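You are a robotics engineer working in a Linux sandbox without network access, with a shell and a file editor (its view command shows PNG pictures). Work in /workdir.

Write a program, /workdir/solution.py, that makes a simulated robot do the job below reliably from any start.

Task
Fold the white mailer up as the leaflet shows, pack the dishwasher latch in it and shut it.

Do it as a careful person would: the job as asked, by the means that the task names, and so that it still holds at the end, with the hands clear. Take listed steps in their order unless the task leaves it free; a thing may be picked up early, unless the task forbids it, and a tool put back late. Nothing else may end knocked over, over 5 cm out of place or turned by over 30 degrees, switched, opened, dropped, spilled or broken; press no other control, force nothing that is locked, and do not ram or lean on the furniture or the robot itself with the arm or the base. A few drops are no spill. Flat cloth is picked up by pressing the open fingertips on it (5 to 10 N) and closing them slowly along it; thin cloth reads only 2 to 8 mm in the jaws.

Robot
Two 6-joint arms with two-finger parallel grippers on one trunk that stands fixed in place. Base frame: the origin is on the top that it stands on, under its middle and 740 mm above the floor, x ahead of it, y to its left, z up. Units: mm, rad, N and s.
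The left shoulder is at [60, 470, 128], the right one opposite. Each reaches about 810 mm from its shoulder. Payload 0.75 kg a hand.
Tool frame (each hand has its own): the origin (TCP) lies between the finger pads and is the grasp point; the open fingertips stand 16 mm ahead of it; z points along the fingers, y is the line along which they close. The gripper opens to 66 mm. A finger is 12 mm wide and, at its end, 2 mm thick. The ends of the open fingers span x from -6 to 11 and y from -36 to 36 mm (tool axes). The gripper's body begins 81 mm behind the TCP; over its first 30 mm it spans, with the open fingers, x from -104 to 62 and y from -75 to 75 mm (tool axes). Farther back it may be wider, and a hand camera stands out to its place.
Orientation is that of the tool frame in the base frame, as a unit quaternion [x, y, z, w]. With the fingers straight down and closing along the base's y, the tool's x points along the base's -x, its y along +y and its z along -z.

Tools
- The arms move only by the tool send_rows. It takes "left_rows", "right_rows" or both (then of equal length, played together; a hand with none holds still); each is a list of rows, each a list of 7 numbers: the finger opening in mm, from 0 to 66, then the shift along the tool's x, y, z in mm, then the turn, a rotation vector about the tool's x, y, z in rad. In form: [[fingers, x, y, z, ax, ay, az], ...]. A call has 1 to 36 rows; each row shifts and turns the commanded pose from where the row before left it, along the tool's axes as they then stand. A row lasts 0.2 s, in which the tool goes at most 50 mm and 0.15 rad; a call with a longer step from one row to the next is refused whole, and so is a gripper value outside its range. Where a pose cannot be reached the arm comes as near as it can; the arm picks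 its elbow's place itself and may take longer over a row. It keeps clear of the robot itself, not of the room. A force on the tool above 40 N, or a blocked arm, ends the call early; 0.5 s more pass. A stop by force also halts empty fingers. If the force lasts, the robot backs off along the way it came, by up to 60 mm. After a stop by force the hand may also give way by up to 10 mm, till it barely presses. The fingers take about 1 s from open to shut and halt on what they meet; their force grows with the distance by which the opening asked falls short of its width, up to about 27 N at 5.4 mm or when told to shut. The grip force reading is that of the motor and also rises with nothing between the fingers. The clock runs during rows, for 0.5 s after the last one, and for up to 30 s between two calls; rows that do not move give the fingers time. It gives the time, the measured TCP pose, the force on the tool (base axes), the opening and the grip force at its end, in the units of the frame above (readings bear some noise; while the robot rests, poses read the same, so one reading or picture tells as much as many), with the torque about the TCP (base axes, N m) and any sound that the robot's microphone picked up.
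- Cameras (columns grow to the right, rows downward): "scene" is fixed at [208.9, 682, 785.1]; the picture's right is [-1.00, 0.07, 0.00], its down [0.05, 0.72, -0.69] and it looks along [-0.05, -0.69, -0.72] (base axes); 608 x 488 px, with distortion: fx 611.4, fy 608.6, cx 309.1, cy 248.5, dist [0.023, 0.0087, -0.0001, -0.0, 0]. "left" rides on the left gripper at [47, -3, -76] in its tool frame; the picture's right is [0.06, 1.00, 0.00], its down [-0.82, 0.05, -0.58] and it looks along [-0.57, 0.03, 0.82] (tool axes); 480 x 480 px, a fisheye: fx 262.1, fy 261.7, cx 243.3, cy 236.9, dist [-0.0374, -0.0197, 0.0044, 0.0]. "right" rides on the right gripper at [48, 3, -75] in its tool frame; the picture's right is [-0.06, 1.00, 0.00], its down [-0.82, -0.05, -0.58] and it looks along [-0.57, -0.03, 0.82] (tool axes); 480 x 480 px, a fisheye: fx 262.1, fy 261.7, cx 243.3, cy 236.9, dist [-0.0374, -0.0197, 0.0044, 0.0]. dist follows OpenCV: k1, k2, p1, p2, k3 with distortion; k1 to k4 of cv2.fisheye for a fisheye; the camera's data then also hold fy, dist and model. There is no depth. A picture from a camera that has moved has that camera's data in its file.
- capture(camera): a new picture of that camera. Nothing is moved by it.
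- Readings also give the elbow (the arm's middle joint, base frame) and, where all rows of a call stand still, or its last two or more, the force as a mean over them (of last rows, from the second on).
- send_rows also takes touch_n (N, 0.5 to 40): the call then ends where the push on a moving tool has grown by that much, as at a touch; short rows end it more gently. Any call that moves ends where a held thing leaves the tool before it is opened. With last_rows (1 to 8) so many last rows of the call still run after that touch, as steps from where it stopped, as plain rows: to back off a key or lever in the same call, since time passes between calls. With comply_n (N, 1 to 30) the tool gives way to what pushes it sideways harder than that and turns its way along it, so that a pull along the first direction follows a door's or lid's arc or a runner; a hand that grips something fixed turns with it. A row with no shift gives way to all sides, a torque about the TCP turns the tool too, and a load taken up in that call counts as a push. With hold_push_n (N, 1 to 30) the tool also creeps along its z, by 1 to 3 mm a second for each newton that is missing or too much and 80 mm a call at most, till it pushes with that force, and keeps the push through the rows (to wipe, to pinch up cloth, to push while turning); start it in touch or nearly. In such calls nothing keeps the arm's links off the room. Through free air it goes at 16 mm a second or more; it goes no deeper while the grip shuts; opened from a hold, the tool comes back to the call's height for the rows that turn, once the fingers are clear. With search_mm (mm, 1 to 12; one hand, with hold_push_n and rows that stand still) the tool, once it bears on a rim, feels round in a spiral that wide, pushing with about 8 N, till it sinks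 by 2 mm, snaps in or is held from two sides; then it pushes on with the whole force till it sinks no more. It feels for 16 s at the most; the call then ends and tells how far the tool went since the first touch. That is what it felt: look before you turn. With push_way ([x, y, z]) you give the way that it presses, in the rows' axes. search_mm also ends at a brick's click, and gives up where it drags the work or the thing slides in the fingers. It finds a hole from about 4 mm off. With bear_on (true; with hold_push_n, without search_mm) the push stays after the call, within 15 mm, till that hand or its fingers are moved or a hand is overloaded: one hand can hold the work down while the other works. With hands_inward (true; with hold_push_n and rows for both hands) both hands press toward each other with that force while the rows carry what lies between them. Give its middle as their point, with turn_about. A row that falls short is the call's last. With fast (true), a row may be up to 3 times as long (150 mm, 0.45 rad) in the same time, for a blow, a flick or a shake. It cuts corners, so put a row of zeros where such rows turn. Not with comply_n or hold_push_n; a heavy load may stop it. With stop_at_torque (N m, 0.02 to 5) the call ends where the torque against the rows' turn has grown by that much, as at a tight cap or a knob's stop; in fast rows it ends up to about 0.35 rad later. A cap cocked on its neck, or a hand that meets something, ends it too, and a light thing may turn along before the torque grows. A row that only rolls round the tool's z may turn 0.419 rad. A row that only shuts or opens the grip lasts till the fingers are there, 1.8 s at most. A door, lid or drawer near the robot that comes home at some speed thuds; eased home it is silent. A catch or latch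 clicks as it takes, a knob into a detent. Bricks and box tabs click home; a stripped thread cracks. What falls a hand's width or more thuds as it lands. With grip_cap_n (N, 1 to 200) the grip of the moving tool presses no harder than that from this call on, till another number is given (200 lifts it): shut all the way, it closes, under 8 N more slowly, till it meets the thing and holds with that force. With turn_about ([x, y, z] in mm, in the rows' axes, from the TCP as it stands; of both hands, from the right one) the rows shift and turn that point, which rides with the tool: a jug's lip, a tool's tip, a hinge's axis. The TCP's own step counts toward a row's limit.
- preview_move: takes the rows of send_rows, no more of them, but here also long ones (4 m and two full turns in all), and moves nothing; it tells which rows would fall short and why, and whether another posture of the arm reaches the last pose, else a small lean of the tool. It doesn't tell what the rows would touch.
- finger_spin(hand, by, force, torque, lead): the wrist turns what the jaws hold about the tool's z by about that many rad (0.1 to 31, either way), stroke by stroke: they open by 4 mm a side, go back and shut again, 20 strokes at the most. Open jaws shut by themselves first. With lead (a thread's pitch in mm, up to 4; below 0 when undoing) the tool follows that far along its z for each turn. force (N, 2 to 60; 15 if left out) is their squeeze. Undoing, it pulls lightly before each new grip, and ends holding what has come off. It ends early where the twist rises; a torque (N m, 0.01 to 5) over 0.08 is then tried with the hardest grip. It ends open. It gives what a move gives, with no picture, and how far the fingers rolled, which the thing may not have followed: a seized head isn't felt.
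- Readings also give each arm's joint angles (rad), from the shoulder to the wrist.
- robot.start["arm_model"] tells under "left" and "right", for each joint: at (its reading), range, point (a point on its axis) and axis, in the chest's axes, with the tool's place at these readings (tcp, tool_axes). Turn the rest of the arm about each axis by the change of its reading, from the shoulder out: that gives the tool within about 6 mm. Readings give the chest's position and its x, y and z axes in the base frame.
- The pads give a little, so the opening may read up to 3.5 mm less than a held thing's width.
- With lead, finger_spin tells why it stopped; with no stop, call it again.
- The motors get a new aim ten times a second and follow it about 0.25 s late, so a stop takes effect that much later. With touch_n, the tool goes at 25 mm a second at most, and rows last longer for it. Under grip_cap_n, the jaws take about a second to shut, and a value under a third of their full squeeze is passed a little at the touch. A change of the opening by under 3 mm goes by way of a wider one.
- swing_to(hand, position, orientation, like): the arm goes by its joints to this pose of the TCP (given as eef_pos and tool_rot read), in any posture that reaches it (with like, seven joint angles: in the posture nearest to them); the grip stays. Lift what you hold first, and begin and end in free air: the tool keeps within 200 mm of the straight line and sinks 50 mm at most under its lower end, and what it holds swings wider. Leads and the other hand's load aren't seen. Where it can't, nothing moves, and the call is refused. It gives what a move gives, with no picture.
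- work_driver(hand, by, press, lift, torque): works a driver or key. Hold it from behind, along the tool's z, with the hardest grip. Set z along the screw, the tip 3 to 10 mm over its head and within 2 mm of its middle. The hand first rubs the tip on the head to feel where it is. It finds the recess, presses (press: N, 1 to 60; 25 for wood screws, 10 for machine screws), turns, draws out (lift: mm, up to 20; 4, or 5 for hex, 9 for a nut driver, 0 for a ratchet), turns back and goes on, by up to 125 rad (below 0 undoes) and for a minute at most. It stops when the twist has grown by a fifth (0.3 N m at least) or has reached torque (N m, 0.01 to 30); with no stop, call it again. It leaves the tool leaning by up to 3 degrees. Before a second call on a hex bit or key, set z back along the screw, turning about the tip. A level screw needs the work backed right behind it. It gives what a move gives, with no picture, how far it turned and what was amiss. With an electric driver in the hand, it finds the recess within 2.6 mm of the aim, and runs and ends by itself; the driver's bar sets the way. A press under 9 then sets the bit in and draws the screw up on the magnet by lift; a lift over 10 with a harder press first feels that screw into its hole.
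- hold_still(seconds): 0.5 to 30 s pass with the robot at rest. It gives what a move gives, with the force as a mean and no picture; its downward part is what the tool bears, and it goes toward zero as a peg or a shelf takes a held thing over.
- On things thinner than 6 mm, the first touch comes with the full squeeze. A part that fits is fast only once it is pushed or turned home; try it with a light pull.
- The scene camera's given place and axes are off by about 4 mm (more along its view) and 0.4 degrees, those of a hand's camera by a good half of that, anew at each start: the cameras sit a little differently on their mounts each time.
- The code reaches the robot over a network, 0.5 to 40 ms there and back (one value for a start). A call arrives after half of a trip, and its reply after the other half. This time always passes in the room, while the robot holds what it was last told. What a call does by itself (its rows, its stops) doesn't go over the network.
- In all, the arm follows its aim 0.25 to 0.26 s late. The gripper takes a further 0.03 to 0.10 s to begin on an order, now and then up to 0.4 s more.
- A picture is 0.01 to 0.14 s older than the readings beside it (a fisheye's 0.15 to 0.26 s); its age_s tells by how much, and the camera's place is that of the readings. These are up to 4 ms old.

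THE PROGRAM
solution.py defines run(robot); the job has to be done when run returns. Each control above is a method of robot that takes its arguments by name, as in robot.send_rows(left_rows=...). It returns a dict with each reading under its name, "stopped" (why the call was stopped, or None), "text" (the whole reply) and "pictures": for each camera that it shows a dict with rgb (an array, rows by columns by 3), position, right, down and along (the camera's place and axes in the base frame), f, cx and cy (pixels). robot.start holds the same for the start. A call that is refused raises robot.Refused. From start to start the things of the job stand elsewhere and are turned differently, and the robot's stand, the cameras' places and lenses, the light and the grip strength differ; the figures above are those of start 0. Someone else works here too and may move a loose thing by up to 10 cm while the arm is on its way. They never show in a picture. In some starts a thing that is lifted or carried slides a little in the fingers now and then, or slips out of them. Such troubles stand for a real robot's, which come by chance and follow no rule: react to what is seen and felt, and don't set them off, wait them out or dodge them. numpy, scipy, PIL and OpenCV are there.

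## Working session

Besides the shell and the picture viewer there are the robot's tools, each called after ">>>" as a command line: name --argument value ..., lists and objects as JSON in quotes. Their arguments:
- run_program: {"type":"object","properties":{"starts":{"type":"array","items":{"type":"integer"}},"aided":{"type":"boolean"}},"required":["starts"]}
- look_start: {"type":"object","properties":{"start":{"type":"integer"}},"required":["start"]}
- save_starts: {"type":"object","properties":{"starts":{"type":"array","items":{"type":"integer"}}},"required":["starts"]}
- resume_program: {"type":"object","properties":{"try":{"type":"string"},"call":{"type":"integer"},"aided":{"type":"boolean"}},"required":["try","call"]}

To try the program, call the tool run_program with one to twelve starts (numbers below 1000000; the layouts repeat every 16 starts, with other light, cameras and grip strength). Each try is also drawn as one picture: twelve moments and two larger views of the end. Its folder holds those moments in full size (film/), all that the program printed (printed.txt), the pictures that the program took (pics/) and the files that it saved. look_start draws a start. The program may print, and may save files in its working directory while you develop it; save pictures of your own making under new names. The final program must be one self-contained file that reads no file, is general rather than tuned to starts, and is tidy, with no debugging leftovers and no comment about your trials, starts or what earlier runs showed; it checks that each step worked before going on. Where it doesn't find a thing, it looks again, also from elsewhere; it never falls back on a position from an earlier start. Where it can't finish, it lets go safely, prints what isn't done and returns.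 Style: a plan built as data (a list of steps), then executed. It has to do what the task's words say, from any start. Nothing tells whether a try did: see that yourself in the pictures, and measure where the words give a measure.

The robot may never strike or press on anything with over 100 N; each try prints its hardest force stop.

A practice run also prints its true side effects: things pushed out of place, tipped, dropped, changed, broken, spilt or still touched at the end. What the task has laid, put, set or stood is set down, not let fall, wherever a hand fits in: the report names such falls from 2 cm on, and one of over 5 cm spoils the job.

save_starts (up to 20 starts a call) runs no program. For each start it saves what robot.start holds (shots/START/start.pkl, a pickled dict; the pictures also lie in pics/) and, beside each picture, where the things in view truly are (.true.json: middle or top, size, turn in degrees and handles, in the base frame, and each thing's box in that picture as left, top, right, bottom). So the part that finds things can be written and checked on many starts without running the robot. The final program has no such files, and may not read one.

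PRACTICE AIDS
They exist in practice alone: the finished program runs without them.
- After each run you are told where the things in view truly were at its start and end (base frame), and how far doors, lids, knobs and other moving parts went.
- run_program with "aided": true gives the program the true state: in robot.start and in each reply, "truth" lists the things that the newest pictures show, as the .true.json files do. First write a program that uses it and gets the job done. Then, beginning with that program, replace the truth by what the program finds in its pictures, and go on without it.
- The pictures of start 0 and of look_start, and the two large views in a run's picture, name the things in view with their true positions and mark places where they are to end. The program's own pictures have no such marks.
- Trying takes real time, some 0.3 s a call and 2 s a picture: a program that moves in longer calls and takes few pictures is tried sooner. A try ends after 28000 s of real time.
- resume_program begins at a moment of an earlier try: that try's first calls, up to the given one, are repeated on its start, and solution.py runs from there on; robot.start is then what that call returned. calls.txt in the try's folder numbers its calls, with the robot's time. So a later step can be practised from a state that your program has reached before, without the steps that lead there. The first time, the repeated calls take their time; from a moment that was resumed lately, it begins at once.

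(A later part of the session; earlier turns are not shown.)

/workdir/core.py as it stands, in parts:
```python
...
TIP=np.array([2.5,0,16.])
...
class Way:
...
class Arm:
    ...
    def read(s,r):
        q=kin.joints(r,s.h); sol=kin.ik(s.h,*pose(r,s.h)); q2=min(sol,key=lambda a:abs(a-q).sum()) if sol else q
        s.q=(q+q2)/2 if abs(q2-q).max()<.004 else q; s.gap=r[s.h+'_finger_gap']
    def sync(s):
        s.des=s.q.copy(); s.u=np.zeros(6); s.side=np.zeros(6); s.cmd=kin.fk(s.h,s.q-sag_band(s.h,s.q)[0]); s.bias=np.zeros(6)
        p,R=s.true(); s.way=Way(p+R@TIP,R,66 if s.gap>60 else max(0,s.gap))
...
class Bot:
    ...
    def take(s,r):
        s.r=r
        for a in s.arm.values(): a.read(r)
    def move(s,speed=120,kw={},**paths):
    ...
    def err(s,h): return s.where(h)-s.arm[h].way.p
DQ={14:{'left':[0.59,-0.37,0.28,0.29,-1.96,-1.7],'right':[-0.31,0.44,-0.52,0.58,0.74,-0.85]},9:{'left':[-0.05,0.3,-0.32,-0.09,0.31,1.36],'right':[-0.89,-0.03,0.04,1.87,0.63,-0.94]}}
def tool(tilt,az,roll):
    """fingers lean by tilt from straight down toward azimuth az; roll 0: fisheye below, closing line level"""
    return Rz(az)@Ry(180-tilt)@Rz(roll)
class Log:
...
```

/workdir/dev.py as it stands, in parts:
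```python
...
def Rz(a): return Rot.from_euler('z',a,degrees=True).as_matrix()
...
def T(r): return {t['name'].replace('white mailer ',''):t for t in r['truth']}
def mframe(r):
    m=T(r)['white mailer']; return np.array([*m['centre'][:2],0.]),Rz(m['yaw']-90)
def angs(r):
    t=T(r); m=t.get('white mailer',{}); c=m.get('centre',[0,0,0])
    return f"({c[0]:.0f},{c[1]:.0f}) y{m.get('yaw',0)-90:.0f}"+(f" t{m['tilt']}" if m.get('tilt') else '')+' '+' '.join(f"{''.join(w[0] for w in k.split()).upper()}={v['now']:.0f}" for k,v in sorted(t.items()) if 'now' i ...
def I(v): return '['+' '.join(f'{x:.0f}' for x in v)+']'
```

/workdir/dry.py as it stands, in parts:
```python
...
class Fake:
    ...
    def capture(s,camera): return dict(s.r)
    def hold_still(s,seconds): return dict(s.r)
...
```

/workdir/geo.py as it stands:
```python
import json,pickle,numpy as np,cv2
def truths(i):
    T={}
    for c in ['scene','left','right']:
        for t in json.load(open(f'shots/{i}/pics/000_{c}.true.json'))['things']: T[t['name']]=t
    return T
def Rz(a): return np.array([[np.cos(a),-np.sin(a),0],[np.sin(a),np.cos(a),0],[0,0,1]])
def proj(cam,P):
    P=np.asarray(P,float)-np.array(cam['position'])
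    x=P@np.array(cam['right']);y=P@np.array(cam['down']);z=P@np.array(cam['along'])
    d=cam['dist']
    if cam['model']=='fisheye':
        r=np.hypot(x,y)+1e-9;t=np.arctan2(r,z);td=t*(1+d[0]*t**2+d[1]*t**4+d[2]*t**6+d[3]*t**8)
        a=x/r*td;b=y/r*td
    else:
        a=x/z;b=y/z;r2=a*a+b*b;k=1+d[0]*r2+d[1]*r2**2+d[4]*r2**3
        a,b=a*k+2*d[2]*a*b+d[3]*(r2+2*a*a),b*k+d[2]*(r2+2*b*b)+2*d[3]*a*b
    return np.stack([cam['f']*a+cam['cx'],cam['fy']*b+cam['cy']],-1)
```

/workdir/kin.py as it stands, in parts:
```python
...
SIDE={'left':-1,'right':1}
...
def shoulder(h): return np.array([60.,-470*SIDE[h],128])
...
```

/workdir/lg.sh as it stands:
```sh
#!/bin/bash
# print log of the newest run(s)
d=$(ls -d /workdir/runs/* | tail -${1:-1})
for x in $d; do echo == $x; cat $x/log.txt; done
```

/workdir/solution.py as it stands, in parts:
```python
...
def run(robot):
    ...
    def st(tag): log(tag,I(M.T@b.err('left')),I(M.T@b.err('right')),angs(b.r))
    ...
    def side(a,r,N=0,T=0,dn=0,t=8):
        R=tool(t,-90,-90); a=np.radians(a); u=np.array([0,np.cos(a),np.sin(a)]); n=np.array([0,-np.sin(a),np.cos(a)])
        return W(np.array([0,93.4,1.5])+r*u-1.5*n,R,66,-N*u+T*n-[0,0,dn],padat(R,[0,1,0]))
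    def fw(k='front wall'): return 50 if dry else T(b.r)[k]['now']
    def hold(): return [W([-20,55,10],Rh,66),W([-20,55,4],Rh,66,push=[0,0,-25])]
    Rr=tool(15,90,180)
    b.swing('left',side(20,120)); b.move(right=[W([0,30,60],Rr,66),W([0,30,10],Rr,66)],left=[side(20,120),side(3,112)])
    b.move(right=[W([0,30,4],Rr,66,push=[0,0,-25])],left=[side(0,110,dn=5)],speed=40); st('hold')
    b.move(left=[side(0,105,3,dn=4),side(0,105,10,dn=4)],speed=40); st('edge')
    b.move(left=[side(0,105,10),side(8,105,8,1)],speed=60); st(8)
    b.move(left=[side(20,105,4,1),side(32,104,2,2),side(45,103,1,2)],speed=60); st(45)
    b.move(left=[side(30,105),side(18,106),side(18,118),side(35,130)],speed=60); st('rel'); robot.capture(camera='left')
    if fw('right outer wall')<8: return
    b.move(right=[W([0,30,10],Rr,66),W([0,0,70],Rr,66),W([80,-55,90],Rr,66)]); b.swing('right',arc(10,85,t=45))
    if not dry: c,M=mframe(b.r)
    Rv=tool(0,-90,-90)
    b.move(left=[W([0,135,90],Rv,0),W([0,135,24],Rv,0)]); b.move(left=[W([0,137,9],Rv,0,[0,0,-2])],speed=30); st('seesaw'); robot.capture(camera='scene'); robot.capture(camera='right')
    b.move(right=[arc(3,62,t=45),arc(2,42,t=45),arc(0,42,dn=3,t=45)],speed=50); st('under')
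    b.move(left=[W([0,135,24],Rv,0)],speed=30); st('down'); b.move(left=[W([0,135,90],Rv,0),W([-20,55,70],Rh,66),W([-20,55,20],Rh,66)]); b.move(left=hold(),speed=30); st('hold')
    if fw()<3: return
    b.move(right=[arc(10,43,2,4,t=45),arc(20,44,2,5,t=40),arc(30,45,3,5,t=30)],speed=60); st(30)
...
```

>>> run_program --starts '[9]' --aided true

```text
start 9: the program ran to its end; ended at 31 s after 19 calls; force stops 0; side effects: mailer is still touched; picture: runs/027_start9/film.png
truly, at the start (base frame, mm): white mailer middle [239.0, -42.0, 2.0], turned 101.0 degrees; dishwasher latch middle [283.0, 200.0, 12.0], turned 150.0 degrees; white mailer inside top [235.0, -43.0, 3.0], turned 101.0 degrees; white mailer left front ear middle [340.0, -138.0, 2.0], turned to -0.0 degrees (shut 90.0, open 0.0); white mailer left outer wall middle [262.0, -159.0, 2.0], turned to -0.0 degrees (shut 90.0, open 0.0); white mailer front wall middle [319.0, -26.0, 2.0], turned to 0.0 degrees (shut 90.0, open 0.0); white mailer left wall top middle [268.0, -187.0, 2.0], turned to 0.0 degrees (shut 90.0, open 0.0); white mailer left inner wall middle [273.0, -215.0, 2.0], turned to 0.0 degrees (shut 90.0, open 0.0); white mailer left back ear middle [182.0, -170.0, 2.0], turned to 0.0 degrees (shut 90.0, open 0.0); white mailer right front ear middle [295.0, 86.0, 2.0], turned to -0.0 degrees (shut 90.0, open 0.0); white mailer back wall middle [158.0, -58.0, 2.0], turned to -0.0 degrees (shut 90.0, open 0.0); white mailer right inner wall middle [204.0, 131.0, 2.0], turned to 0.0 degrees (shut 90.0, open 0.0); white mailer right wall top middle [209.0, 103.0, 2.0], turned to 0.0 degrees (shut 90.0, open 0.0); white mailer right outer wall middle [215.0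, 75.0, 2.0], turned to -0.0 degrees (shut 90.0, open 0.0); white mailer left lid wing middle [98.0, -173.0, 2.0], turned to 0.0 degrees (shut 90.0, open 0.0); white mailer lid middle [79.0, -74.0, 2.0], turned to -0.0 degrees (shut 90.0, open 0.0)
truly, at the end (base frame, mm): white mailer middle [230.0, -28.0, 2.0], turned 91.0 degrees; dishwasher latch middle [283.0, 200.0, 12.0], turned 150.0 degrees; white mailer inside top [226.0, -28.0, 3.0], turned 91.0 degrees; white mailer back wall middle [147.0, -29.0, 2.0], turned to 0.0 degrees (shut 90.0, open 0.0); white mailer front wall middle [311.0, -27.0, 2.0], turned to 0.1 degrees (shut 90.0, open 0.0); white mailer right inner wall middle [227.0, 148.0, 2.0], turned to 0.3 degrees (shut 90.0, open 0.0); white mailer right wall top middle [228.0, 119.0, 2.0], turned to 0.1 degrees (shut 90.0, open 0.0); white mailer right outer wall middle [228.0, 91.0, 2.0], turned to 0.0 degrees (shut 90.0, open 0.0); white mailer right back ear middle [147.0, 85.0, 2.0], turned to 0.0 degrees (shut 90.0, open 0.0); white mailer right front ear middle [309.0, 87.0, 2.0], turned to 0.0 degrees (shut 90.0, open 0.0); white mailer left outer wall middle [231.0, -147.0, 2.0], turned to 0.0 degrees (shut 90.0, open 0.0); white mailer left back ear middle [150.0, -144.0, 2.0], turned to 0.0 degrees (shut 90.0, open 0.0); white mailer left front ear middle [312.0, -142.0, 2.0], turned to 0.0 degrees (shut 90.0, open 0.0); white mailer lid middle [67.0, -30.0, 2.0], turned to 0.0 degrees (shut 90.0, open 0.0); white mailer left wall top middle [231.0, -176.0, 2.0], turned to 0.2 degrees (shut 90.0, open 0.0); white mailer right lid wing middle [64.0, 70.0, 2.0], turned to 0.0 degrees (shut 90.0, open 0.0)
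truly, parts that move: white mailer left front ear turns from 90 (shut) to 0 (open) degrees: -0 at the start, -0 to -0 on the way, 0 at the end; white mailer left outer wall turns from 90 (shut) to 0 (open) degrees: -0 at the start, -0 to -0 on the way, 0 at the end; white mailer front wall turns from 90 (shut) to 0 (open) degrees: 0 at the start, 0 to 0.1 on the way, 0.1 at the end; white mailer left wall top turns from 90 (shut) to 0 (open) degrees: 0 at the start, 0 to 0.2 on the way, 0.2 at the end; white mailer left inner wall turns from 90 (shut) to 0 (open) degrees: 0 at the start, 0 to 0 on the way, -0 at the end; white mailer left back ear turns from 90 (shut) to 0 (open) degrees: 0 at the start, 0 to 0 on the way, 0 at the end; white mailer right front ear turns from 90 (shut) to 0 (open) degrees: -0 at the start, -0 to -0 on the way, 0 at the end; white mailer back wall turns from 90 (shut) to 0 (open) degrees: -0 at the start, -0 to -0 on the way, 0 at the end
```

```bash
cd /workdir && ./lg.sh; ls runs/027*/pics/*.png
```

```text
== /workdir/runs/027_start9
free [-1 1 -1] [1 1 0] (230,-28) y1 
hold [-0 3 -1] [-2 -3 -0] (230,-28) y1 
edge [1 -0 0] [-2 -3 -0] (230,-28) y1 
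8 [1 -0 -0] [-2 -3 -0] (230,-28) y1 RIW=4 ROW=3 RWT=4
45 [1 -3 1] [-2 -3 -0] (230,-28) y1 
rel [-0 0 -0] [-2 -3 -0] (230,-28) y1 
runs/027_start9/pics/000_left.png
runs/027_start9/pics/000_right.png
runs/027_start9/pics/000_scene.png
runs/027_start9/pics/001_scene.png
runs/027_start9/pics/024_left.png
```

```bash
cd /workdir && python3 - <<'E'
s=open('solution.py').read()
a=s.index("    b.move(left=[side(20,105,4,1)"); z=s.index("    if fw('right outer wall')<8")
new='''    b.move(left=[side(3,105,5),side(2,112)],speed=40); st('scratched'); log([T(b.r)[k]['now'] for k in T(b.r) if 'right' in k and 'wall' in k])
    b.move(left=[side(4,115,t=48),side(0,112,dn=3,t=48)],speed=80); b.move(left=[side(0,90,2,dn=2,t=48)],speed=40); st('in')
    b.move(left=[side(3,60,2,t=48),side(25,44,1,2,t=48),side(45,40,0,4,t=48)],speed=60); st(45)
    b.move(left=[side(25,44,t=48),side(5,60,t=48),side(5,120,t=48),side(30,140,t=8)],speed=80); st('rel')
'''
open('solution.py','w').write(s[:a]+new+s[z:])
E
python3 dry.py 9; cat runs/027_start9/calls.txt | head -20
```

```text
dry ok 56 calls
1 0.1 s capture
2 2.3 s swing_to
3 4.8 s send_rows
4 6.5 s swing_to
5 9.0 s send_rows
6 10.3 s send_rows
7 11.3 s send_rows
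8 13.0 s send_rows
9 13.9 s send_rows
10 15.1 s send_rows
11 16.9 s swing_to
12 19.8 s send_rows
13 22.4 s send_rows
14 24.3 s send_rows
15 25.4 s send_rows
16 26.6 s send_rows
17 28.3 s send_rows
18 30.9 s send_rows
19 30.9 s capture
```

>>> run_program --starts '[9]' --aided true

```text
start 9: the program ran to its end; ended at 36 s after 21 calls; force stops 2, the hardest at 43 N; side effects: mailer is still touched; picture: runs/028_start9/film.png
truly, at the start (base frame, mm): white mailer middle [239.0, -42.0, 2.0], turned 101.0 degrees; dishwasher latch middle [283.0, 200.0, 12.0], turned 150.0 degrees; white mailer inside top [235.0, -43.0, 3.0], turned 101.0 degrees; white mailer left front ear middle [340.0, -138.0, 2.0], turned to -0.0 degrees (shut 90.0, open 0.0); white mailer left outer wall middle [262.0, -159.0, 2.0], turned to -0.0 degrees (shut 90.0, open 0.0); white mailer front wall middle [319.0, -26.0, 2.0], turned to 0.0 degrees (shut 90.0, open 0.0); white mailer left wall top middle [268.0, -187.0, 2.0], turned to 0.0 degrees (shut 90.0, open 0.0); white mailer left inner wall middle [273.0, -215.0, 2.0], turned to 0.0 degrees (shut 90.0, open 0.0); white mailer left back ear middle [182.0, -170.0, 2.0], turned to 0.0 degrees (shut 90.0, open 0.0); white mailer right front ear middle [295.0, 86.0, 2.0], turned to -0.0 degrees (shut 90.0, open 0.0); white mailer back wall middle [158.0, -58.0, 2.0], turned to -0.0 degrees (shut 90.0, open 0.0); white mailer right inner wall middle [204.0, 131.0, 2.0], turned to 0.0 degrees (shut 90.0, open 0.0); white mailer right wall top middle [209.0, 103.0, 2.0], turned to 0.0 degrees (shut 90.0, open 0.0); white mailer right outer wall middle [215.0, 75.0, 2.0], turned to -0.0 degrees (shut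 90.0, open 0.0); white mailer left lid wing middle [98.0, -173.0, 2.0], turned to 0.0 degrees (shut 90.0, open 0.0); white mailer lid middle [79.0, -74.0, 2.0], turned to -0.0 degrees (shut 90.0, open 0.0)
truly, at the end (base frame, mm): white mailer middle [231.0, -54.0, 2.0], turned 92.0 degrees; dishwasher latch middle [287.0, 197.0, 12.0], turned 151.0 degrees; white mailer inside top [227.0, -54.0, 3.0], turned 92.0 degrees; white mailer right outer wall middle [226.0, 65.0, 2.0], turned to 1.0 degrees (shut 90.0, open 0.0); white mailer back wall middle [149.0, -57.0, 2.0], turned to -0.0 degrees (shut 90.0, open 0.0); white mailer right inner wall middle [224.0, 122.0, 4.0], turned to 1.4 degrees (shut 90.0, open 0.0); white mailer front wall middle [313.0, -51.0, 2.0], turned to 0.1 degrees (shut 90.0, open 0.0); white mailer right wall top middle [225.0, 94.0, 3.0], turned to 1.3 degrees (shut 90.0, open 0.0); white mailer right back ear middle [146.0, 57.0, 2.0], turned to 0.0 degrees (shut 90.0, open 0.0); white mailer right front ear middle [307.0, 63.0, 2.0], turned to 0.0 degrees (shut 90.0, open 0.0); white mailer left outer wall middle [236.0, -173.0, 2.0], turned to 0.2 degrees (shut 90.0, open 0.0); white mailer lid middle [69.0, -60.0, 2.0], turned to 0.0 degrees (shut 90.0, open 0.0); white mailer right lid wing middle [63.0, 40.0, 2.0], turned to 0.0 degrees (shut 90.0, open 0.0); white mailer left back ear middle [155.0, -172.0, 2.0], turned to 0.1 degrees (shut 90.0, open 0.0); white mailer left front ear middle [316.0, -165.0, 2.0], turned to 0.1 degrees (shut 90.0, open 0.0); white mailer left wall top middle [237.0, -202.0, 2.0], turned to 0.2 degrees (shut 90.0, open 0.0)
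truly, parts that move: white mailer left front ear turns from 90 (shut) to 0 (open) degrees: -0 at the start, -0 to 0.1 on the way, 0.1 at the end; white mailer left outer wall turns from 90 (shut) to 0 (open) degrees: -0 at the start, -0 to 0.2 on the way, 0.2 at the end; white mailer front wall turns from 90 (shut) to 0 (open) degrees: 0 at the start, 0 to 0.1 on the way, 0.1 at the end; white mailer left wall top turns from 90 (shut) to 0 (open) degrees: 0 at the start, 0 to 0.2 on the way, 0.2 at the end; white mailer left inner wall turns from 90 (shut) to 0 (open) degrees: 0 at the start, 0 to 0 on the way, -0 at the end; white mailer left back ear turns from 90 (shut) to 0 (open) degrees: 0 at the start, 0 to 0.1 on the way, 0.1 at the end; white mailer right front ear turns from 90 (shut) to 0 (open) degrees: -0 at the start, -0 to -0 on the way, 0 at the end; white mailer back wall turns from 90 (shut) to 0 (open) degrees: -0 at the start, -0 to -0 on the way, -0 at the end
STOP stopped in row 3 (left hand): the force on the tool passed its limit at 43 N (the readings are from after the stop); the commanded pose is now the measured one
STOP stopped in row 3 (left hand): the force on the tool passed its limit at 40 N (the readings are from after the stop); the commanded pose is now the measured one
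```

```bash
cd /workdir && ./lg.sh; ls runs/028*/pics/*.png
```

```text
== /workdir/runs/028_start9
free [-1 1 -1] [0 1 -0] (229,-28) y1 
hold [-1 3 -0] [-3 -2 -0] (229,-28) y1 
edge [1 0 0] [-3 -2 -0] (229,-28) y1 
8 [1 -0 -1] [-3 -2 -0] (229,-28) y1 RIW=4 ROW=3 RWT=4
scratched [0 -1 -0] [-3 -2 -0] (229,-28) y1 
[1.3, 1.2, 1.0]
in [0 0 0] [-2 -3 -0] (229,-28) y1 
45 [0 0 0] [-2 -2 -0] (229,-28) y1 
rel [1 2 -1] [-3 -2 0] (231,-54) y2 
runs/028_start9/pics/000_left.png
runs/028_start9/pics/000_right.png
runs/028_start9/pics/000_scene.png
runs/028_start9/pics/001_scene.png
```

```bash
cd /workdir && tail -8 runs/028_start9/calls.txt; ls runs/028_start9/film; python3 -c "
import cv2,glob
f=sorted(glob.glob('runs/028_start9/film/*'))
ims=[cv2.imread(x) for x in f]; print([i.shape for i in ims][:3],len(ims))"
```

```text
14 24.1 s send_rows
15 25.2 s send_rows
16 26.3 s send_rows
17 27.7 s send_rows
18 29.8 s send_rows
19 30.7 s send_rows
20 31.8 s send_rows
21 35.9 s send_rows
00_0s.png
01_0s.png
02_0s.png
03_6s.png
04_13s.png
05_20s.png
06_20s.png
07_25s.png
08_31s.png
09_36s.png
10_36s.png
11_36s.png
[(400, 640, 3), (400, 640, 3), (400, 640, 3)] 12
```

View /workdir/runs/028_start9/film.png

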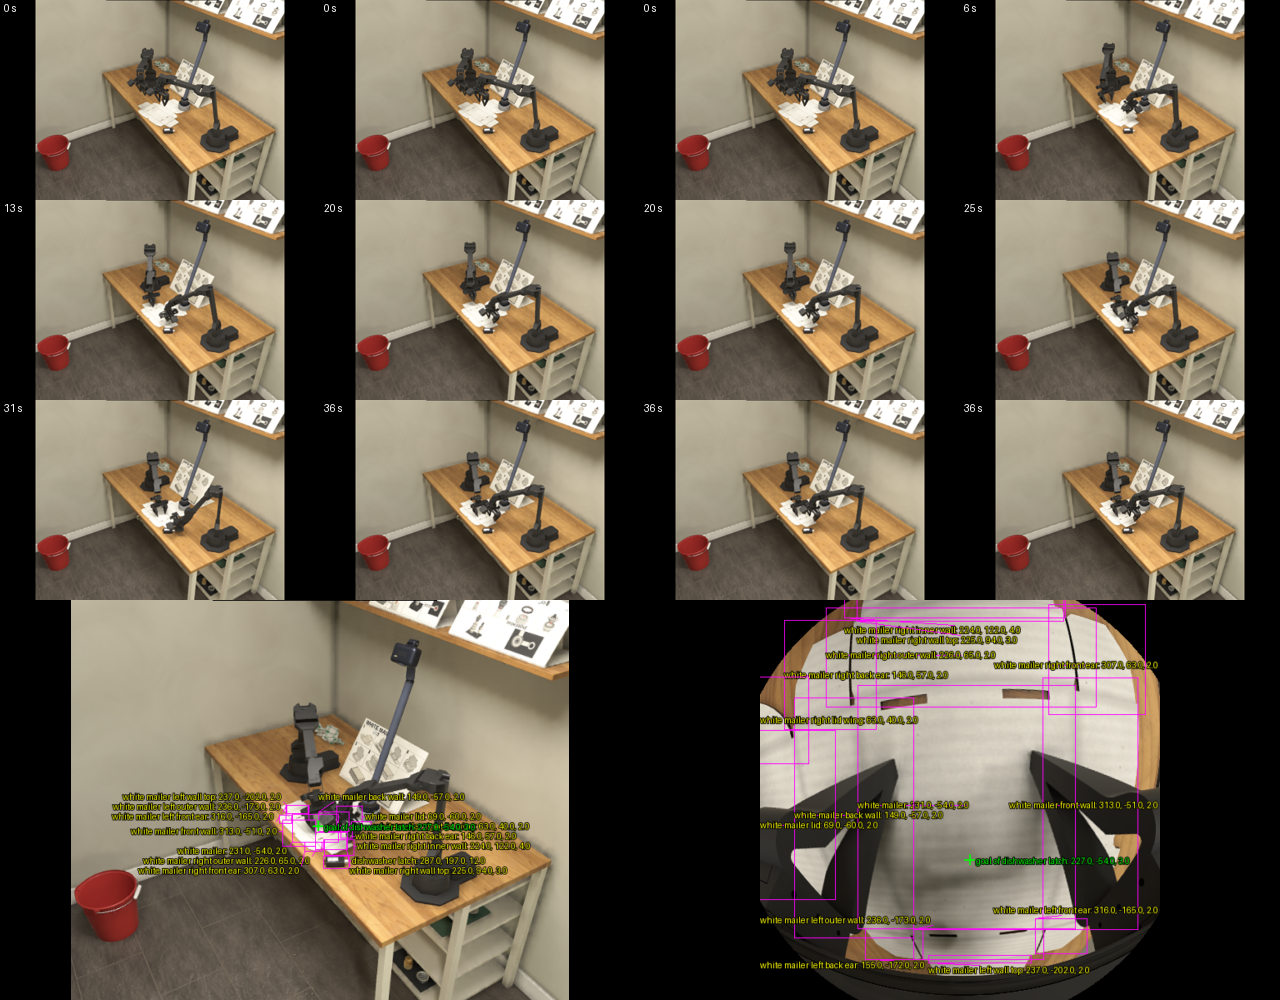

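```bash
cd /workdir && cp solution.py tmp/exp028.py
cat > job.py <<'E'
from core import *
S=np.diag([1.,-1,1])
def pad(R,d,g=66): return TIP+[0,np.sign(R[:,1]@d)*g/2,0]
def cs(a): a=np.radians(a); return np.cos(a),np.sin(a)
class Job:
    """poses are written for the near hand on the +y side; s=-1 mirrors them"""
    def __init__(j,robot,start=9):
        j.robot=robot; j.b=Bot(robot); j.log=Log(); j.s=1; j.dry='dry' in j.b.r
        for h in SIDE: j.b.arm[h].dq=np.radians(DQ[start][h]); j.b.arm[h].sync()
        if not j.dry: j.b.r=dict(j.b.r,truth=robot.capture(camera='scene').get('truth',j.b.r['truth']))
        j.c,j.M=mframe(j.b.r)
    def hand(j,k): return 'left' if (k=='near')==(j.s>0) else 'right'
    def world(j,w):
        m=S if j.s<0 else np.eye(3)
        return Way(j.c+j.M@m@w.p,j.M@m@w.R@m,w.gap,j.M@m@w.push,m@w.at)
    def go(j,speed=120,kw={},**p):
        if not j.b.move(speed,kw,**{j.hand(k):[j.world(w) for w in v] for k,v in p.items()}): j.st('STOP'); raise SystemError('stopped')
    def swing(j,**p):
        for k,w in p.items(): j.b.swing(j.hand(k),j.world(w))
    def see(j):
        if not j.dry: j.c,j.M=mframe(j.b.r)
    def e(j,k): return j.M.T@j.b.err(j.hand(k))*[1,j.s,1]
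    def st(j,tag): j.log(tag,I(j.e('near')),I(j.e('far')),angs(j.b.r))
    def a(j,k,d=50): return d if j.dry else T(j.b.r)[k.replace('near','right' if j.s>0 else 'left').replace('far','left' if j.s>0 else 'right')]['now']
    def wait(j,t): j.b.take(j.robot.hold_still(seconds=t))
    def pic(j,*cams):
        for c in cams: j.robot.capture(camera=j.hand(c) if c in('near','far') else c)
    def drag(j,c,yaw):
        s,j.s=j.s,1
        def two(z,N=0): return dict(near=[Way([0,110,z],tool(15,-90,180),0,[0,0,-N])],far=[Way([0,-110,z],tool(15,90,180),0,[0,0,-N])])
        j.swing(**{k:v[0] for k,v in two(60).items()}); j.go(80,**two(10)); j.go(30,**two(4,8))
        j.c,j.M=np.array([*c,0.]),Rz(yaw); j.go(40,**two(4,8)); j.go(30,**two(8)); j.go(**two(60)); j.see(); j.s=s; j.st('dragged')
def side(a,r,N=0,T=0,dn=0,t=8,x=0,g=66):
    R=tool(t,-90,-90); c,s=cs(a); u=np.array([0,c,s]); n=np.array([0,-s,c])
    return Way(np.array([x,93.4,1.5])+r*u-1.5*n,R,g,-N*u+T*n-[0,0,dn],pad(R,[0,1,0],g))
def front(a,r,N=0,T=0,dn=0,t=5,y=55):
    R=tool(t,180,90); c,s=cs(a); u=np.array([c,0,s]); n=np.array([-s,0,c])
    return Way(np.array([56.5,y,1.5])+r*u-1.5*n,R,66,-N*u+T*n-[0,0,dn],pad(R,[1,0,0]))
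def holder(x,y,z,N=0,t=15): return Way([x,y,z],tool(t,90,180),66,[0,0,-N])
def mirror(w): return Way(S@w.p,S@w.R@S,w.gap,S@w.push,S@w.at)
E
cat > solution.py <<'E'
import os,sys
sys.path.insert(0,'/workdir')
from job import *
def run(robot):
    j=Job(robot); j.drag((228,-25),-4); j.s=-1
    j.swing(near=side(20,120)); j.go(far=[holder(0,30,60),holder(0,30,10)],near=[side(20,120),side(3,112)])
    j.go(40,far=[holder(0,30,4,25)],near=[side(0,110,dn=5)])
    j.go(40,near=[side(0,105,3,dn=4),side(0,105,10,dn=4)]); j.st('edge')
    j.go(60,near=[side(0,105,10),side(8,104.5,9,1)]); j.st(8)
    j.go(60,near=[side(18,103,7,1)]); j.st(18)
    j.go(60,near=[side(28,97,5,1)]); j.st(28)
    if j.a('near outer wall')<8: return
    j.go(60,near=[side(35,80,4,1,t=20)]); j.st(35)
    j.go(60,near=[side(45,44,0,3,t=40)]); j.st(45)
    j.go(80,near=[side(25,44,t=45),side(8,70,t=45),side(5,120,t=40),side(30,140,t=8)]); j.st('rel')
    j.go(far=[holder(0,30,10),holder(0,0,70),holder(80,-55,90)]); j.swing(far=mirror(front(10,85,t=45))); j.see()
    Rv=tool(0,-90,-90)
    j.go(near=[Way([0,135,130],Rv,66),Way([0,130,90],Rv,0),Way([0,130,24],Rv,0)]); j.go(30,near=[Way([0,132,9],Rv,0,[0,0,-2])]); j.st('seesaw'); j.pic('scene','far')
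    j.go(50,far=[mirror(w) for w in(front(6,62,t=45),front(4,42,t=45),front(0,42,dn=2,t=45))]); j.st('under')
    j.go(30,near=[Way([0,130,24],Rv,0)]); j.st('down'); j.s=1
    j.go(far=[mirror(Way([0,130,90],Rv,0)),mirror(Way([-20,55,90],Rv,0)),holder(-20,-55,70),holder(-20,-55,20)]); j.go(30,far=[holder(-20,-55,10),holder(-20,-55,4,25)]); j.st('hold')
    if j.a('front wall')<3: return
    j.go(60,near=[front(10,43,2,4,t=45),front(20,44,2,5,t=40),front(30,45,3,5,t=30)]); j.st(30)
    if j.a('front wall')<15: return
    j.go(60,near=[front(45,46,3,6,t=15),front(60,43,3,7,t=10),front(75,40,2,8,t=5),front(90,40,0,8,t=0)]); j.st(90)
    def fold(top,T): j.go(60,near=[front(a,40,0,8,t=0) for a in range(60,top,15)]+[front(top,40,0,T,t=0)]); j.st(top)
    def rel(top):
        j.go(60,near=[front(a,40,t=0) for a in range(top,top//2-15,-15)]+[front(top//2-18,42,t=0)]); a=j.a('front wall'); j.wait(5); j.log('  rest',a,j.a('front wall'))
    rel(90); fold(90,8); rel(90); fold(90,8); j.wait(20); j.st('held'); rel(90)
    fold(120,8); rel(120); fold(135,8); rel(135); fold(135,8); j.wait(20); j.st('held'); rel(135)
    fold(138,20); rel(138); fold(138,20); j.wait(10); j.st('held'); rel(138)
    Re=tool(0,180,90)
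    def ear(e,r=38,z=24,off=9):
        c,s=cs(e); return Way([60-r*s+off*c,90+r*c+off*s,z],Re,0)
    j.see(); j.go(near=[front(60,70,t=0),Way([100,128,70],Re,0),ear(-15)]); j.st('at ear'); e0=0
    for top in (90,120,140,160,175):
        j.go(60,near=[ear(e) for e in range(e0,top,15)]+[ear(top)]); j.st(top)
        e0=top//2-20; j.go(80,near=[ear(e) for e in range(top,e0,-15)]+[ear(e0)]); j.st('rel')
    j.pic('near')
E
python3 dry.py 9
```

```text
Traceback (most recent call last):
  File "/workdir/dry.py", line 35, in <module>
    f=Fake(int(sys.argv[1])); run=runpy.run_path('/workdir/solution.py')['run']; os.chdir('/workdir/tmp'); run(f); print('dry ok',f.n,'calls')
                                                                                                           ~~~^^^
  File "/workdir/solution.py", line 16, in run
    j.go(far=[holder(0,30,10),holder(0,0,70),holder(80,-55,90)]); j.swing(far=mirror(front(10,85,t=45))); j.see()
                                                                  ~~~~~~~^^^^^^^^^^^^^^^^^^^^^^^^^^^^^^^
  File "/workdir/job.py", line 19, in swing
    for k,w in p.items(): j.b.swing(j.hand(k),j.world(w))
                          ~~~~~~~~~^^^^^^^^^^^^^^^^^^^^^^
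  File "/workdir/core.py", line 65, in swing
    a=s.arm[h]; sol=kin.ik(h,w.tcp,w.R); q=min(sol,key=lambda q:abs(q[3]))-a.dq if near is None else a.solve(w.tcp,w.R,near)
                                           ~~~^^^^^^^^^^^^^^^^^^^^^^^^^^^^
ValueError: min() iterable argument is empty
```

```bash
cd /workdir && sed -i 's/def front(a,r,N=0,T=0,dn=0,t=5,y=55)/def front(a,r,N=0,T=0,dn=0,t=5,y=65)/' job.py && sed -i 's/front(10,85,t=45)/front(15,68,t=45)/' solution.py && python3 dry.py 9
```

```text
Traceback (most recent call last):
  File "/workdir/dry.py", line 35, in <module>
    f=Fake(int(sys.argv[1])); run=runpy.run_path('/workdir/solution.py')['run']; os.chdir('/workdir/tmp'); run(f); print('dry ok',f.n,'calls')
                                                                                                           ~~~^^^
  File "/workdir/solution.py", line 16, in run
    j.go(far=[holder(0,30,10),holder(0,0,70),holder(80,-55,90)]); j.swing(far=mirror(front(15,68,t=45))); j.see()
                                                                  ~~~~~~~^^^^^^^^^^^^^^^^^^^^^^^^^^^^^^^
  File "/workdir/job.py", line 19, in swing
    for k,w in p.items(): j.b.swing(j.hand(k),j.world(w))
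                          ~~~~~~~~~^^^^^^^^^^^^^^^^^^^^^^
  File "/workdir/core.py", line 65, in swing
    a=s.arm[h]; sol=kin.ik(h,w.tcp,w.R); q=min(sol,key=lambda q:abs(q[3]))-a.dq if near is None else a.solve(w.tcp,w.R,near)
                                           ~~~^^^^^^^^^^^^^^^^^^^^^^^^^^^^
ValueError: min() iterable argument is empty
```

```bash
cd /workdir && python3 -c "
from job import *
for t in (45,30):
  for ro in (90,-90):
    R=tool(t,180,ro); p=np.array([228+122,40,17])-R@pad(R,[1,0,0]); w=p-200*R[:,2]-kin.shoulder('left'); print(t,ro,'block',-R[:,0],np.linalg.norm(w),kin.ik('left',p,R))
"
```

```text
45 90 block [-0.  1.  0.] 602.4011247538556 [array([0.8, 1.2, 0.4, 0.6, 2.1, 2.5])]
45 -90 block [-0. -1.  0.] 605.9596645856143 []
30 90 block [-0.  1.  0.] 572.5346047264693 [array([0.9, 0.9, 0.9, 0.4, 1.7, 2.4]), array([ 0.9,  0.9,  0.9, -2.7, -1.7, -0.7])]
30 -90 block [-0. -1.  0.] 576.2776011691712 [array([ 0.9,  0.9,  0.8,  0.4,  1.8, -0.7]), array([ 0.9,  0.9,  0.8, -2.7, -1.8,  2.4])]
```

```bash
cd /workdir && sed -i 's/j.drag((228,-25),-4)/j.drag((218,-10),-4)/; s/front(15,68,t=45)/front(15,68,t=40)/; s/front(6,62,t=45),front(4,42,t=45),front(0,42,dn=2,t=45)/front(6,62,t=40),front(4,42,t=40),front(0,42,dn=2,t=40)/; s/front(10,43,2,4,t=45)/front(10,43,2,4,t=40)/' solution.py && python3 dry.py 9
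```

```text
dry ok 56 calls
```

>>> run_program --starts '[9]' --aided true

```text
start 9: the program ran to its end; ended at 29 s after 18 calls; force stops 0; side effects: mailer is still touched; picture: runs/029_start9/film.png
truly, at the start (base frame, mm): white mailer middle [239.0, -42.0, 2.0], turned 101.0 degrees; dishwasher latch middle [283.0, 200.0, 12.0], turned 150.0 degrees; white mailer inside top [235.0, -43.0, 3.0], turned 101.0 degrees; white mailer left front ear middle [340.0, -138.0, 2.0], turned to -0.0 degrees (shut 90.0, open 0.0); white mailer left outer wall middle [262.0, -159.0, 2.0], turned to -0.0 degrees (shut 90.0, open 0.0); white mailer front wall middle [319.0, -26.0, 2.0], turned to 0.0 degrees (shut 90.0, open 0.0); white mailer left wall top middle [268.0, -187.0, 2.0], turned to 0.0 degrees (shut 90.0, open 0.0); white mailer left inner wall middle [273.0, -215.0, 2.0], turned to 0.0 degrees (shut 90.0, open 0.0); white mailer left back ear middle [182.0, -170.0, 2.0], turned to 0.0 degrees (shut 90.0, open 0.0); white mailer right front ear middle [295.0, 86.0, 2.0], turned to -0.0 degrees (shut 90.0, open 0.0); white mailer back wall middle [158.0, -58.0, 2.0], turned to -0.0 degrees (shut 90.0, open 0.0); white mailer right inner wall middle [204.0, 131.0, 2.0], turned to 0.0 degrees (shut 90.0, open 0.0); white mailer right wall top middle [209.0, 103.0, 2.0], turned to 0.0 degrees (shut 90.0, open 0.0); white mailer right outer wall middle [215.0, 75.0, 2.0], turned to -0.0 degrees (shut 90.0, open 0.0); white mailer left lid wing middle [98.0, -173.0, 2.0], turned to 0.0 degrees (shut 90.0, open 0.0); white mailer lid middle [79.0, -74.0, 2.0], turned to -0.0 degrees (shut 90.0, open 0.0)
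truly, at the end (base frame, mm): white mailer middle [221.0, -14.0, 2.0], turned 90.0 degrees; dishwasher latch middle [285.0, 201.0, 12.0], turned 149.0 degrees; white mailer inside top [217.0, -14.0, 3.0], turned 90.0 degrees; white mailer left wall top middle [221.0, -162.0, 2.0], turned to -0.4 degrees (shut 90.0, open 0.0); white mailer left outer wall middle [221.0, -133.0, 2.0], turned to 0.3 degrees (shut 90.0, open 0.0); white mailer left inner wall middle [221.0, -191.0, 2.0], turned to -0.3 degrees (shut 90.0, open 0.0); white mailer back wall middle [139.0, -15.0, 2.0], turned to 0.0 degrees (shut 90.0, open 0.0); white mailer front wall middle [303.0, -14.0, 2.0], turned to 0.1 degrees (shut 90.0, open 0.0); white mailer left front ear middle [302.0, -129.0, 2.0], turned to 0.0 degrees (shut 90.0, open 0.0); white mailer left back ear middle [140.0, -129.0, 2.0], turned to 0.1 degrees (shut 90.0, open 0.0); white mailer right outer wall middle [221.0, 105.0, 2.0], turned to 0.1 degrees (shut 90.0, open 0.0); white mailer right back ear middle [140.0, 100.0, 2.0], turned to 0.0 degrees (shut 90.0, open 0.0); white mailer right front ear middle [301.0, 100.0, 2.0], turned to 0.0 degrees (shut 90.0, open 0.0); white mailer lid middle [58.0, -15.0, 2.0], turned to -0.0 degrees (shut 90.0, open 0.0); white mailer right wall top middle [220.0, 133.0, 2.0], turned to 0.2 degrees (shut 90.0, open 0.0); white mailer left lid wing middle [57.0, -115.0, 2.0], turned to 0.0 degrees (shut 90.0, open 0.0)
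truly, parts that move: white mailer left front ear turns from 90 (shut) to 0 (open) degrees: -0 at the start, -0 to -0 on the way, 0 at the end; white mailer left outer wall turns from 90 (shut) to 0 (open) degrees: -0 at the start, -0 to 2.5 on the way, 0.3 at the end; white mailer front wall turns from 90 (shut) to 0 (open) degrees: 0 at the start, 0 to 0.1 on the way, 0.1 at the end; white mailer left wall top turns from 90 (shut) to 0 (open) degrees: 0 at the start, -0.4 to 4.6 on the way, -0.4 at the end; white mailer left inner wall turns from 90 (shut) to 0 (open) degrees: 0 at the start, -0.3 to 4.3 on the way, -0.3 at the end; white mailer left back ear turns from 90 (shut) to 0 (open) degrees: 0 at the start, 0 to 0.1 on the way, 0.1 at the end; white mailer right front ear turns from 90 (shut) to 0 (open) degrees: -0 at the start, -0 to -0 on the way, 0 at the end; white mailer back wall turns from 90 (shut) to 0 (open) degrees: -0 at the start, -0 to -0 on the way, 0 at the end
```

```bash
cd /workdir && ./lg.sh; ls runs/029*/pics/*.png
```

```text
== /workdir/runs/029_start9
dragged [1 1 -1] [0 0 -0] (221,-15) y0 
edge [1 1 0] [-1 -3 -2] (221,-15) y0 
8 [1 1 -2] [-1 -3 -2] (221,-14) y0 LIW=4 LOW=2 LWT=5
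18 [3 -6 1] [-1 -3 -2] (221,-14) y0 
28 [1 -4 0] [-1 -3 -2] (221,-14) y0 
runs/029_start9/pics/000_left.png
runs/029_start9/pics/000_right.png
runs/029_start9/pics/000_scene.png
runs/029_start9/pics/001_scene.png
```

```bash
cd /workdir
python3 - <<'E'
s=open('solution.py').read()
s=s.replace("""    j.go(60,near=[side(18,103,7,1)]); j.st(18)
""","""    j.go(40,near=[side(3,105,5),side(2,112)]); j.go(40,near=[side(0,111,dn=3,t=15)]); j.go(40,near=[side(0,105,2,dn=2,t=15),side(0,104,6,dn=1,t=15)]); j.st('edge')
    j.go(60,near=[side(8,103,6,1,t=15)]); j.st(8)
    j.go(60,near=[side(16,100,5,1,t=15)]); j.st(18)
""").replace("side(28,97,5,1)","side(24,95,4,1,t=15)")
open('solution.py','w').write(s)
E
python3 dry.py 9
```

```text
dry ok 60 calls
```

>>> run_program --starts '[9]' --aided true

```text
start 9: the program ran to its end; ended at 33 s after 22 calls; force stops 0; side effects: mailer is still touched; mailer left inner is still touched; picture: runs/030_start9/film.png
truly, at the start (base frame, mm): white mailer middle [239.0, -42.0, 2.0], turned 101.0 degrees; dishwasher latch middle [283.0, 200.0, 12.0], turned 150.0 degrees; white mailer inside top [235.0, -43.0, 3.0], turned 101.0 degrees; white mailer left front ear middle [340.0, -138.0, 2.0], turned to -0.0 degrees (shut 90.0, open 0.0); white mailer left outer wall middle [262.0, -159.0, 2.0], turned to -0.0 degrees (shut 90.0, open 0.0); white mailer front wall middle [319.0, -26.0, 2.0], turned to 0.0 degrees (shut 90.0, open 0.0); white mailer left wall top middle [268.0, -187.0, 2.0], turned to 0.0 degrees (shut 90.0, open 0.0); white mailer left inner wall middle [273.0, -215.0, 2.0], turned to 0.0 degrees (shut 90.0, open 0.0); white mailer left back ear middle [182.0, -170.0, 2.0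], turned to 0.0 degrees (shut 90.0, open 0.0); white mailer right front ear middle [295.0, 86.0, 2.0], turned to -0.0 degrees (shut 90.0, open 0.0); white mailer back wall middle [158.0, -58.0, 2.0], turned to -0.0 degrees (shut 90.0, open 0.0); white mailer right inner wall middle [204.0, 131.0, 2.0], turned to 0.0 degrees (shut 90.0, open 0.0); white mailer right wall top middle [209.0, 103.0, 2.0], turned to 0.0 degrees (shut 90.0, open 0.0); white mailer right outer wall middle [215.0, 75.0, 2.0], turned to -0.0 degrees (shut 90.0, open 0.0); white mailer left lid wing middle [98.0, -173.0, 2.0], turned to 0.0 degrees (shut 90.0, open 0.0); white mailer lid middle [79.0, -74.0, 2.0], turned to -0.0 degrees (shut 90.0, open 0.0)
truly, at the end (base frame, mm): white mailer middle [221.0, -14.0, 2.0], turned 91.0 degrees; dishwasher latch middle [284.0, 201.0, 12.0], turned 149.0 degrees; white mailer inside top [217.0, -14.0, 3.0], turned 91.0 degrees; white mailer left inner wall middle [223.0, -181.0, 30.0], turned to 14.7 degrees (shut 90.0, open 0.0); white mailer left wall top middle [222.0, -161.0, 10.0], turned to 25.0 degrees (shut 90.0, open 0.0); white mailer left outer wall middle [222.0, -133.0, 5.0], turned to 7.0 degrees (shut 90.0, open 0.0); white mailer back wall middle [139.0, -15.0, 2.0], turned to 0.0 degrees (shut 90.0, open 0.0); white mailer front wall middle [303.0, -14.0, 2.0], turned to 0.2 degrees (shut 90.0, open 0.0); white mailer left front ear middle [303.0, -128.0, 2.0], turned to 0.0 degrees (shut 90.0, open 0.0); white mailer left back ear middle [141.0, -130.0, 2.0], turned to 0.0 degrees (shut 90.0, open 0.0); white mailer right outer wall middle [220.0, 105.0, 2.0], turned to 0.0 degrees (shut 90.0, open 0.0); white mailer right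 back ear middle [139.0, 99.0, 2.0], turned to 0.0 degrees (shut 90.0, open 0.0); white mailer right front ear middle [301.0, 101.0, 2.0], turned to 0.0 degrees (shut 90.0, open 0.0); white mailer lid middle [58.0, -16.0, 2.0], turned to -0.0 degrees (shut 90.0, open 0.0); white mailer right wall top middle [220.0, 133.0, 2.0], turned to 0.1 degrees (shut 90.0, open 0.0); white mailer left lid wing middle [58.0, -116.0, 2.0], turned to 0.0 degrees (shut 90.0, open 0.0)
truly, parts that move: white mailer left front ear turns from 90 (shut) to 0 (open) degrees: -0 at the start, -0 to -0 on the way, 0 at the end; white mailer left outer wall turns from 90 (shut) to 0 (open) degrees: -0 at the start, -0 to 7 on the way, 7 at the end; white mailer front wall turns from 90 (shut) to 0 (open) degrees: 0 at the start, 0 to 0.2 on the way, 0.2 at the end; white mailer left wall top turns from 90 (shut) to 0 (open) degrees: 0 at the start, 0 to 25 on the way, 25 at the end; white mailer left inner wall turns from 90 (shut) to 0 (open) degrees: 0 at the start, 0 to 14.7 on the way, 14.7 at the end; white mailer left back ear turns from 90 (shut) to 0 (open) degrees: 0 at the start, 0 to 0 on the way, 0 at the end; white mailer right front ear turns from 90 (shut) to 0 (open) degrees: -0 at the start, -0 to -0 on the way, 0 at the end; white mailer back wall turns from 90 (shut) to 0 (open) degrees: -0 at the start, -0 to -0 on the way, 0 at the end
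```

```bash
cd /workdir && ./lg.sh; ls runs/030*/pics/*.png
```

```text
== /workdir/runs/030_start9
dragged [-0 1 -1] [-0 0 -0] (221,-15) y0 
edge [1 1 0] [-1 -2 -2] (221,-15) y0 
8 [1 1 -1] [-1 -2 -2] (221,-15) y1 LIW=4 LOW=3 LWT=5
edge [2 1 -0] [-1 -3 -2] (221,-15) y1 
8 [2 1 -1] [-1 -3 -2] (221,-15) y1 LIW=4 LOW=5 LWT=5
18 [2 3 -1] [-2 -3 -2] (221,-14) y1 LIW=10 LOW=7 LWT=11
28 [4 1 1] [-2 -3 -2] (221,-14) y1 LIW=15 LOW=7 LWT=25
runs/030_start9/pics/000_left.png
runs/030_start9/pics/000_right.png
runs/030_start9/pics/000_scene.png
runs/030_start9/pics/001_scene.png
```

```bash
cd /workdir && python3 - <<'E'
s=open('solution.py').read()
a=s.index("    j.go(60,near=[side(16,100"); z=s.index("    j.go(80,near=[side(25,44,t=45)")
s=s[:a]+"""    j.go(60,near=[side(9,100,4,1,t=50)]); j.st('tilted')
    j.go(60,near=[side(12,85,3,1,t=50)]); j.st('in')
    if j.a('near outer wall')<5: return
    j.go(60,near=[side(22,60,2,1,t=50)]); j.st(22)
    j.go(60,near=[side(45,44,0,3,t=45)]); j.st(45)
"""+s[z:]
open('solution.py','w').write(s)
E
python3 dry.py 9
```

```text
dry ok 60 calls
```

>>> run_program --starts '[9]' --aided true

```text
start 9: the program ran to its end; ended at 60 s after 35 calls; force stops 0; side effects: mailer is still touched; mailer front is still touched; picture: runs/031_start9/film.png
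truly, at the start (base frame, mm): white mailer middle [239.0, -42.0, 2.0], turned 101.0 degrees; dishwasher latch middle [283.0, 200.0, 12.0], turned 150.0 degrees; white mailer inside top [235.0, -43.0, 3.0], turned 101.0 degrees; white mailer left front ear middle [340.0, -138.0, 2.0], turned to -0.0 degrees (shut 90.0, open 0.0); white mailer left outer wall middle [262.0, -159.0, 2.0], turned to -0.0 degrees (shut 90.0, open 0.0); white mailer front wall middle [319.0, -26.0, 2.0], turned to 0.0 degrees (shut 90.0, open 0.0); white mailer left wall top middle [268.0, -187.0, 2.0], turned to 0.0 degrees (shut 90.0, open 0.0); white mailer left inner wall middle [273.0, -215.0, 2.0], turned to 0.0 degrees (shut 90.0, open 0.0); white mailer left back ear middle [182.0, -170.0, 2.0], turned to 0.0 degrees (shut 90.0, open 0.0); white mailer right front ear middle [295.0, 86.0, 2.0], turned to -0.0 degrees (shut 90.0, open 0.0); white mailer back wall middle [158.0, -58.0, 2.0], turned to -0.0 degrees (shut 90.0, open 0.0); white mailer right inner wall middle [204.0, 131.0, 2.0], turned to 0.0 degrees (shut 90.0, open 0.0); white mailer right wall top middle [209.0, 103.0, 2.0], turned to 0.0 degrees (shut 90.0, open 0.0); white mailer right outer wall middle [215.0, 75.0, 2.0], turned to -0.0 degrees (shut 90.0, open 0.0); white mailer left lid wing middle [98.0, -173.0, 2.0], turned to 0.0 degrees (shut 90.0, open 0.0); white mailer lid middle [79.0, -74.0, 2.0], turned to -0.0 degrees (shut 90.0, open 0.0)
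truly, at the end (base frame, mm): white mailer middle [220.0, -14.0, 2.0], turned 91.0 degrees; dishwasher latch middle [285.0, 202.0, 12.0], turned 149.0 degrees; white mailer inside top [216.0, -14.0, 3.0], turned 91.0 degrees; white mailer left outer wall middle [221.0, -132.0, 7.0], turned to 12.3 degrees (shut 90.0, open 0.0); white mailer right front ear middle [300.0, 102.0, 2.0], turned to 0.0 degrees (shut 90.0, open 0.0); white mailer front wall middle [302.0, -13.0, 2.0], turned to -0.0 degrees (shut 90.0, open 0.0); white mailer left back ear middle [140.0, -129.0, 2.0], turned to 0.7 degrees (shut 90.0, open 0.0); white mailer left wall top middle [222.0, -160.0, 13.0], turned to 1.3 degrees (shut 90.0, open 0.0); white mailer back wall middle [138.0, -15.0, 2.0], turned to 0.0 degrees (shut 90.0, open 0.0); white mailer right outer wall middle [219.0, 105.0, 2.0], turned to 0.1 degrees (shut 90.0, open 0.0); white mailer left inner wall middle [222.0, -188.0, 20.0], turned to 1.3 degrees (shut 90.0, open 0.0); white mailer left front ear middle [302.0, -127.0, 2.0], turned to 0.0 degrees (shut 90.0, open 0.0); white mailer right wall top middle [219.0, 134.0, 2.0], turned to 0.2 degrees (shut 90.0, open 0.0); white mailer right inner wall middle [218.0, 162.0, 2.0], turned to -0.0 degrees (shut 90.0, open 0.0); white mailer left lid wing middle [57.0, -116.0, 2.0], turned to 0.1 degrees (shut 90.0, open 0.0); white mailer lid middle [58.0, -15.0, 2.0], turned to -0.0 degrees (shut 90.0, open 0.0)
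truly, parts that move: white mailer left front ear turns from 90 (shut) to 0 (open) degrees: -0 at the start, -0 to -0 on the way, 0 at the end; white mailer left outer wall turns from 90 (shut) to 0 (open) degrees: -0 at the start, -0 to 43.6 on the way, 12.3 at the end; white mailer front wall turns from 90 (shut) to 0 (open) degrees: 0 at the start, 0 to 0.2 on the way, -0 at the end; white mailer left wall top turns from 90 (shut) to 0 (open) degrees: 0 at the start, 0 to 8.1 on the way, 1.3 at the end; white mailer left inner wall turns from 90 (shut) to 0 (open) degrees: 0 at the start, 0 to 7.6 on the way, 1.3 at the end; white mailer left back ear turns from 90 (shut) to 0 (open) degrees: 0 at the start, 0 to 0.7 on the way, 0.7 at the end; white mailer right front ear turns from 90 (shut) to 0 (open) degrees: -0 at the start, -0 to -0 on the way, 0 at the end; white mailer back wall turns from 90 (shut) to 0 (open) degrees: -0 at the start, -0 to 0.1 on the way, 0 at the end
```

```bash
cd /workdir && ./lg.sh; ls runs/031*/pics/*.png | tail -4
```

```text
== /workdir/runs/031_start9
dragged [1 1 -1] [-1 1 -0] (221,-15) y0 
edge [1 1 0] [-1 -3 -1] (221,-15) y0 
8 [1 1 -1] [-1 -3 -1] (221,-14) y0 LIW=4 LOW=3 LWT=5
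edge [1 1 -0] [-1 -3 -2] (221,-14) y0 
8 [2 1 -1] [-1 -3 -2] (221,-14) y0 LIW=4 LOW=5 LWT=5
tilted [0 0 -0] [-1 -3 -2] (221,-14) y0 LIW=4 LOW=7 LWT=4
in [1 2 -1] [-1 -3 -2] (221,-14) y0 LIW=8 LOW=8 LWT=8
22 [1 2 -2] [-1 -3 -2] (221,-14) y0 LIW=6 LOW=19 LWT=8
45 [2 1 -0] [-1 -3 -2] (221,-14) y0 LOW=44
rel [1 -1 0] [-1 -3 -2] (221,-14) y0 LOW=18
seesaw [-1 2 -2] [1 -1 0] (221,-13) y0 LOW=6
under [-1 2 -3] [4 -1 3] (220,-14) y1 LOW=5
down [1 -1 0] [4 -1 3] (220,-14) y1 LOW=12
hold [4 1 3] [-1 -4 -0] (220,-14) y1 LOW=12
runs/031_start9/pics/000_scene.png
runs/031_start9/pics/001_scene.png
runs/031_start9/pics/038_scene.png
runs/031_start9/pics/039_left.png
```

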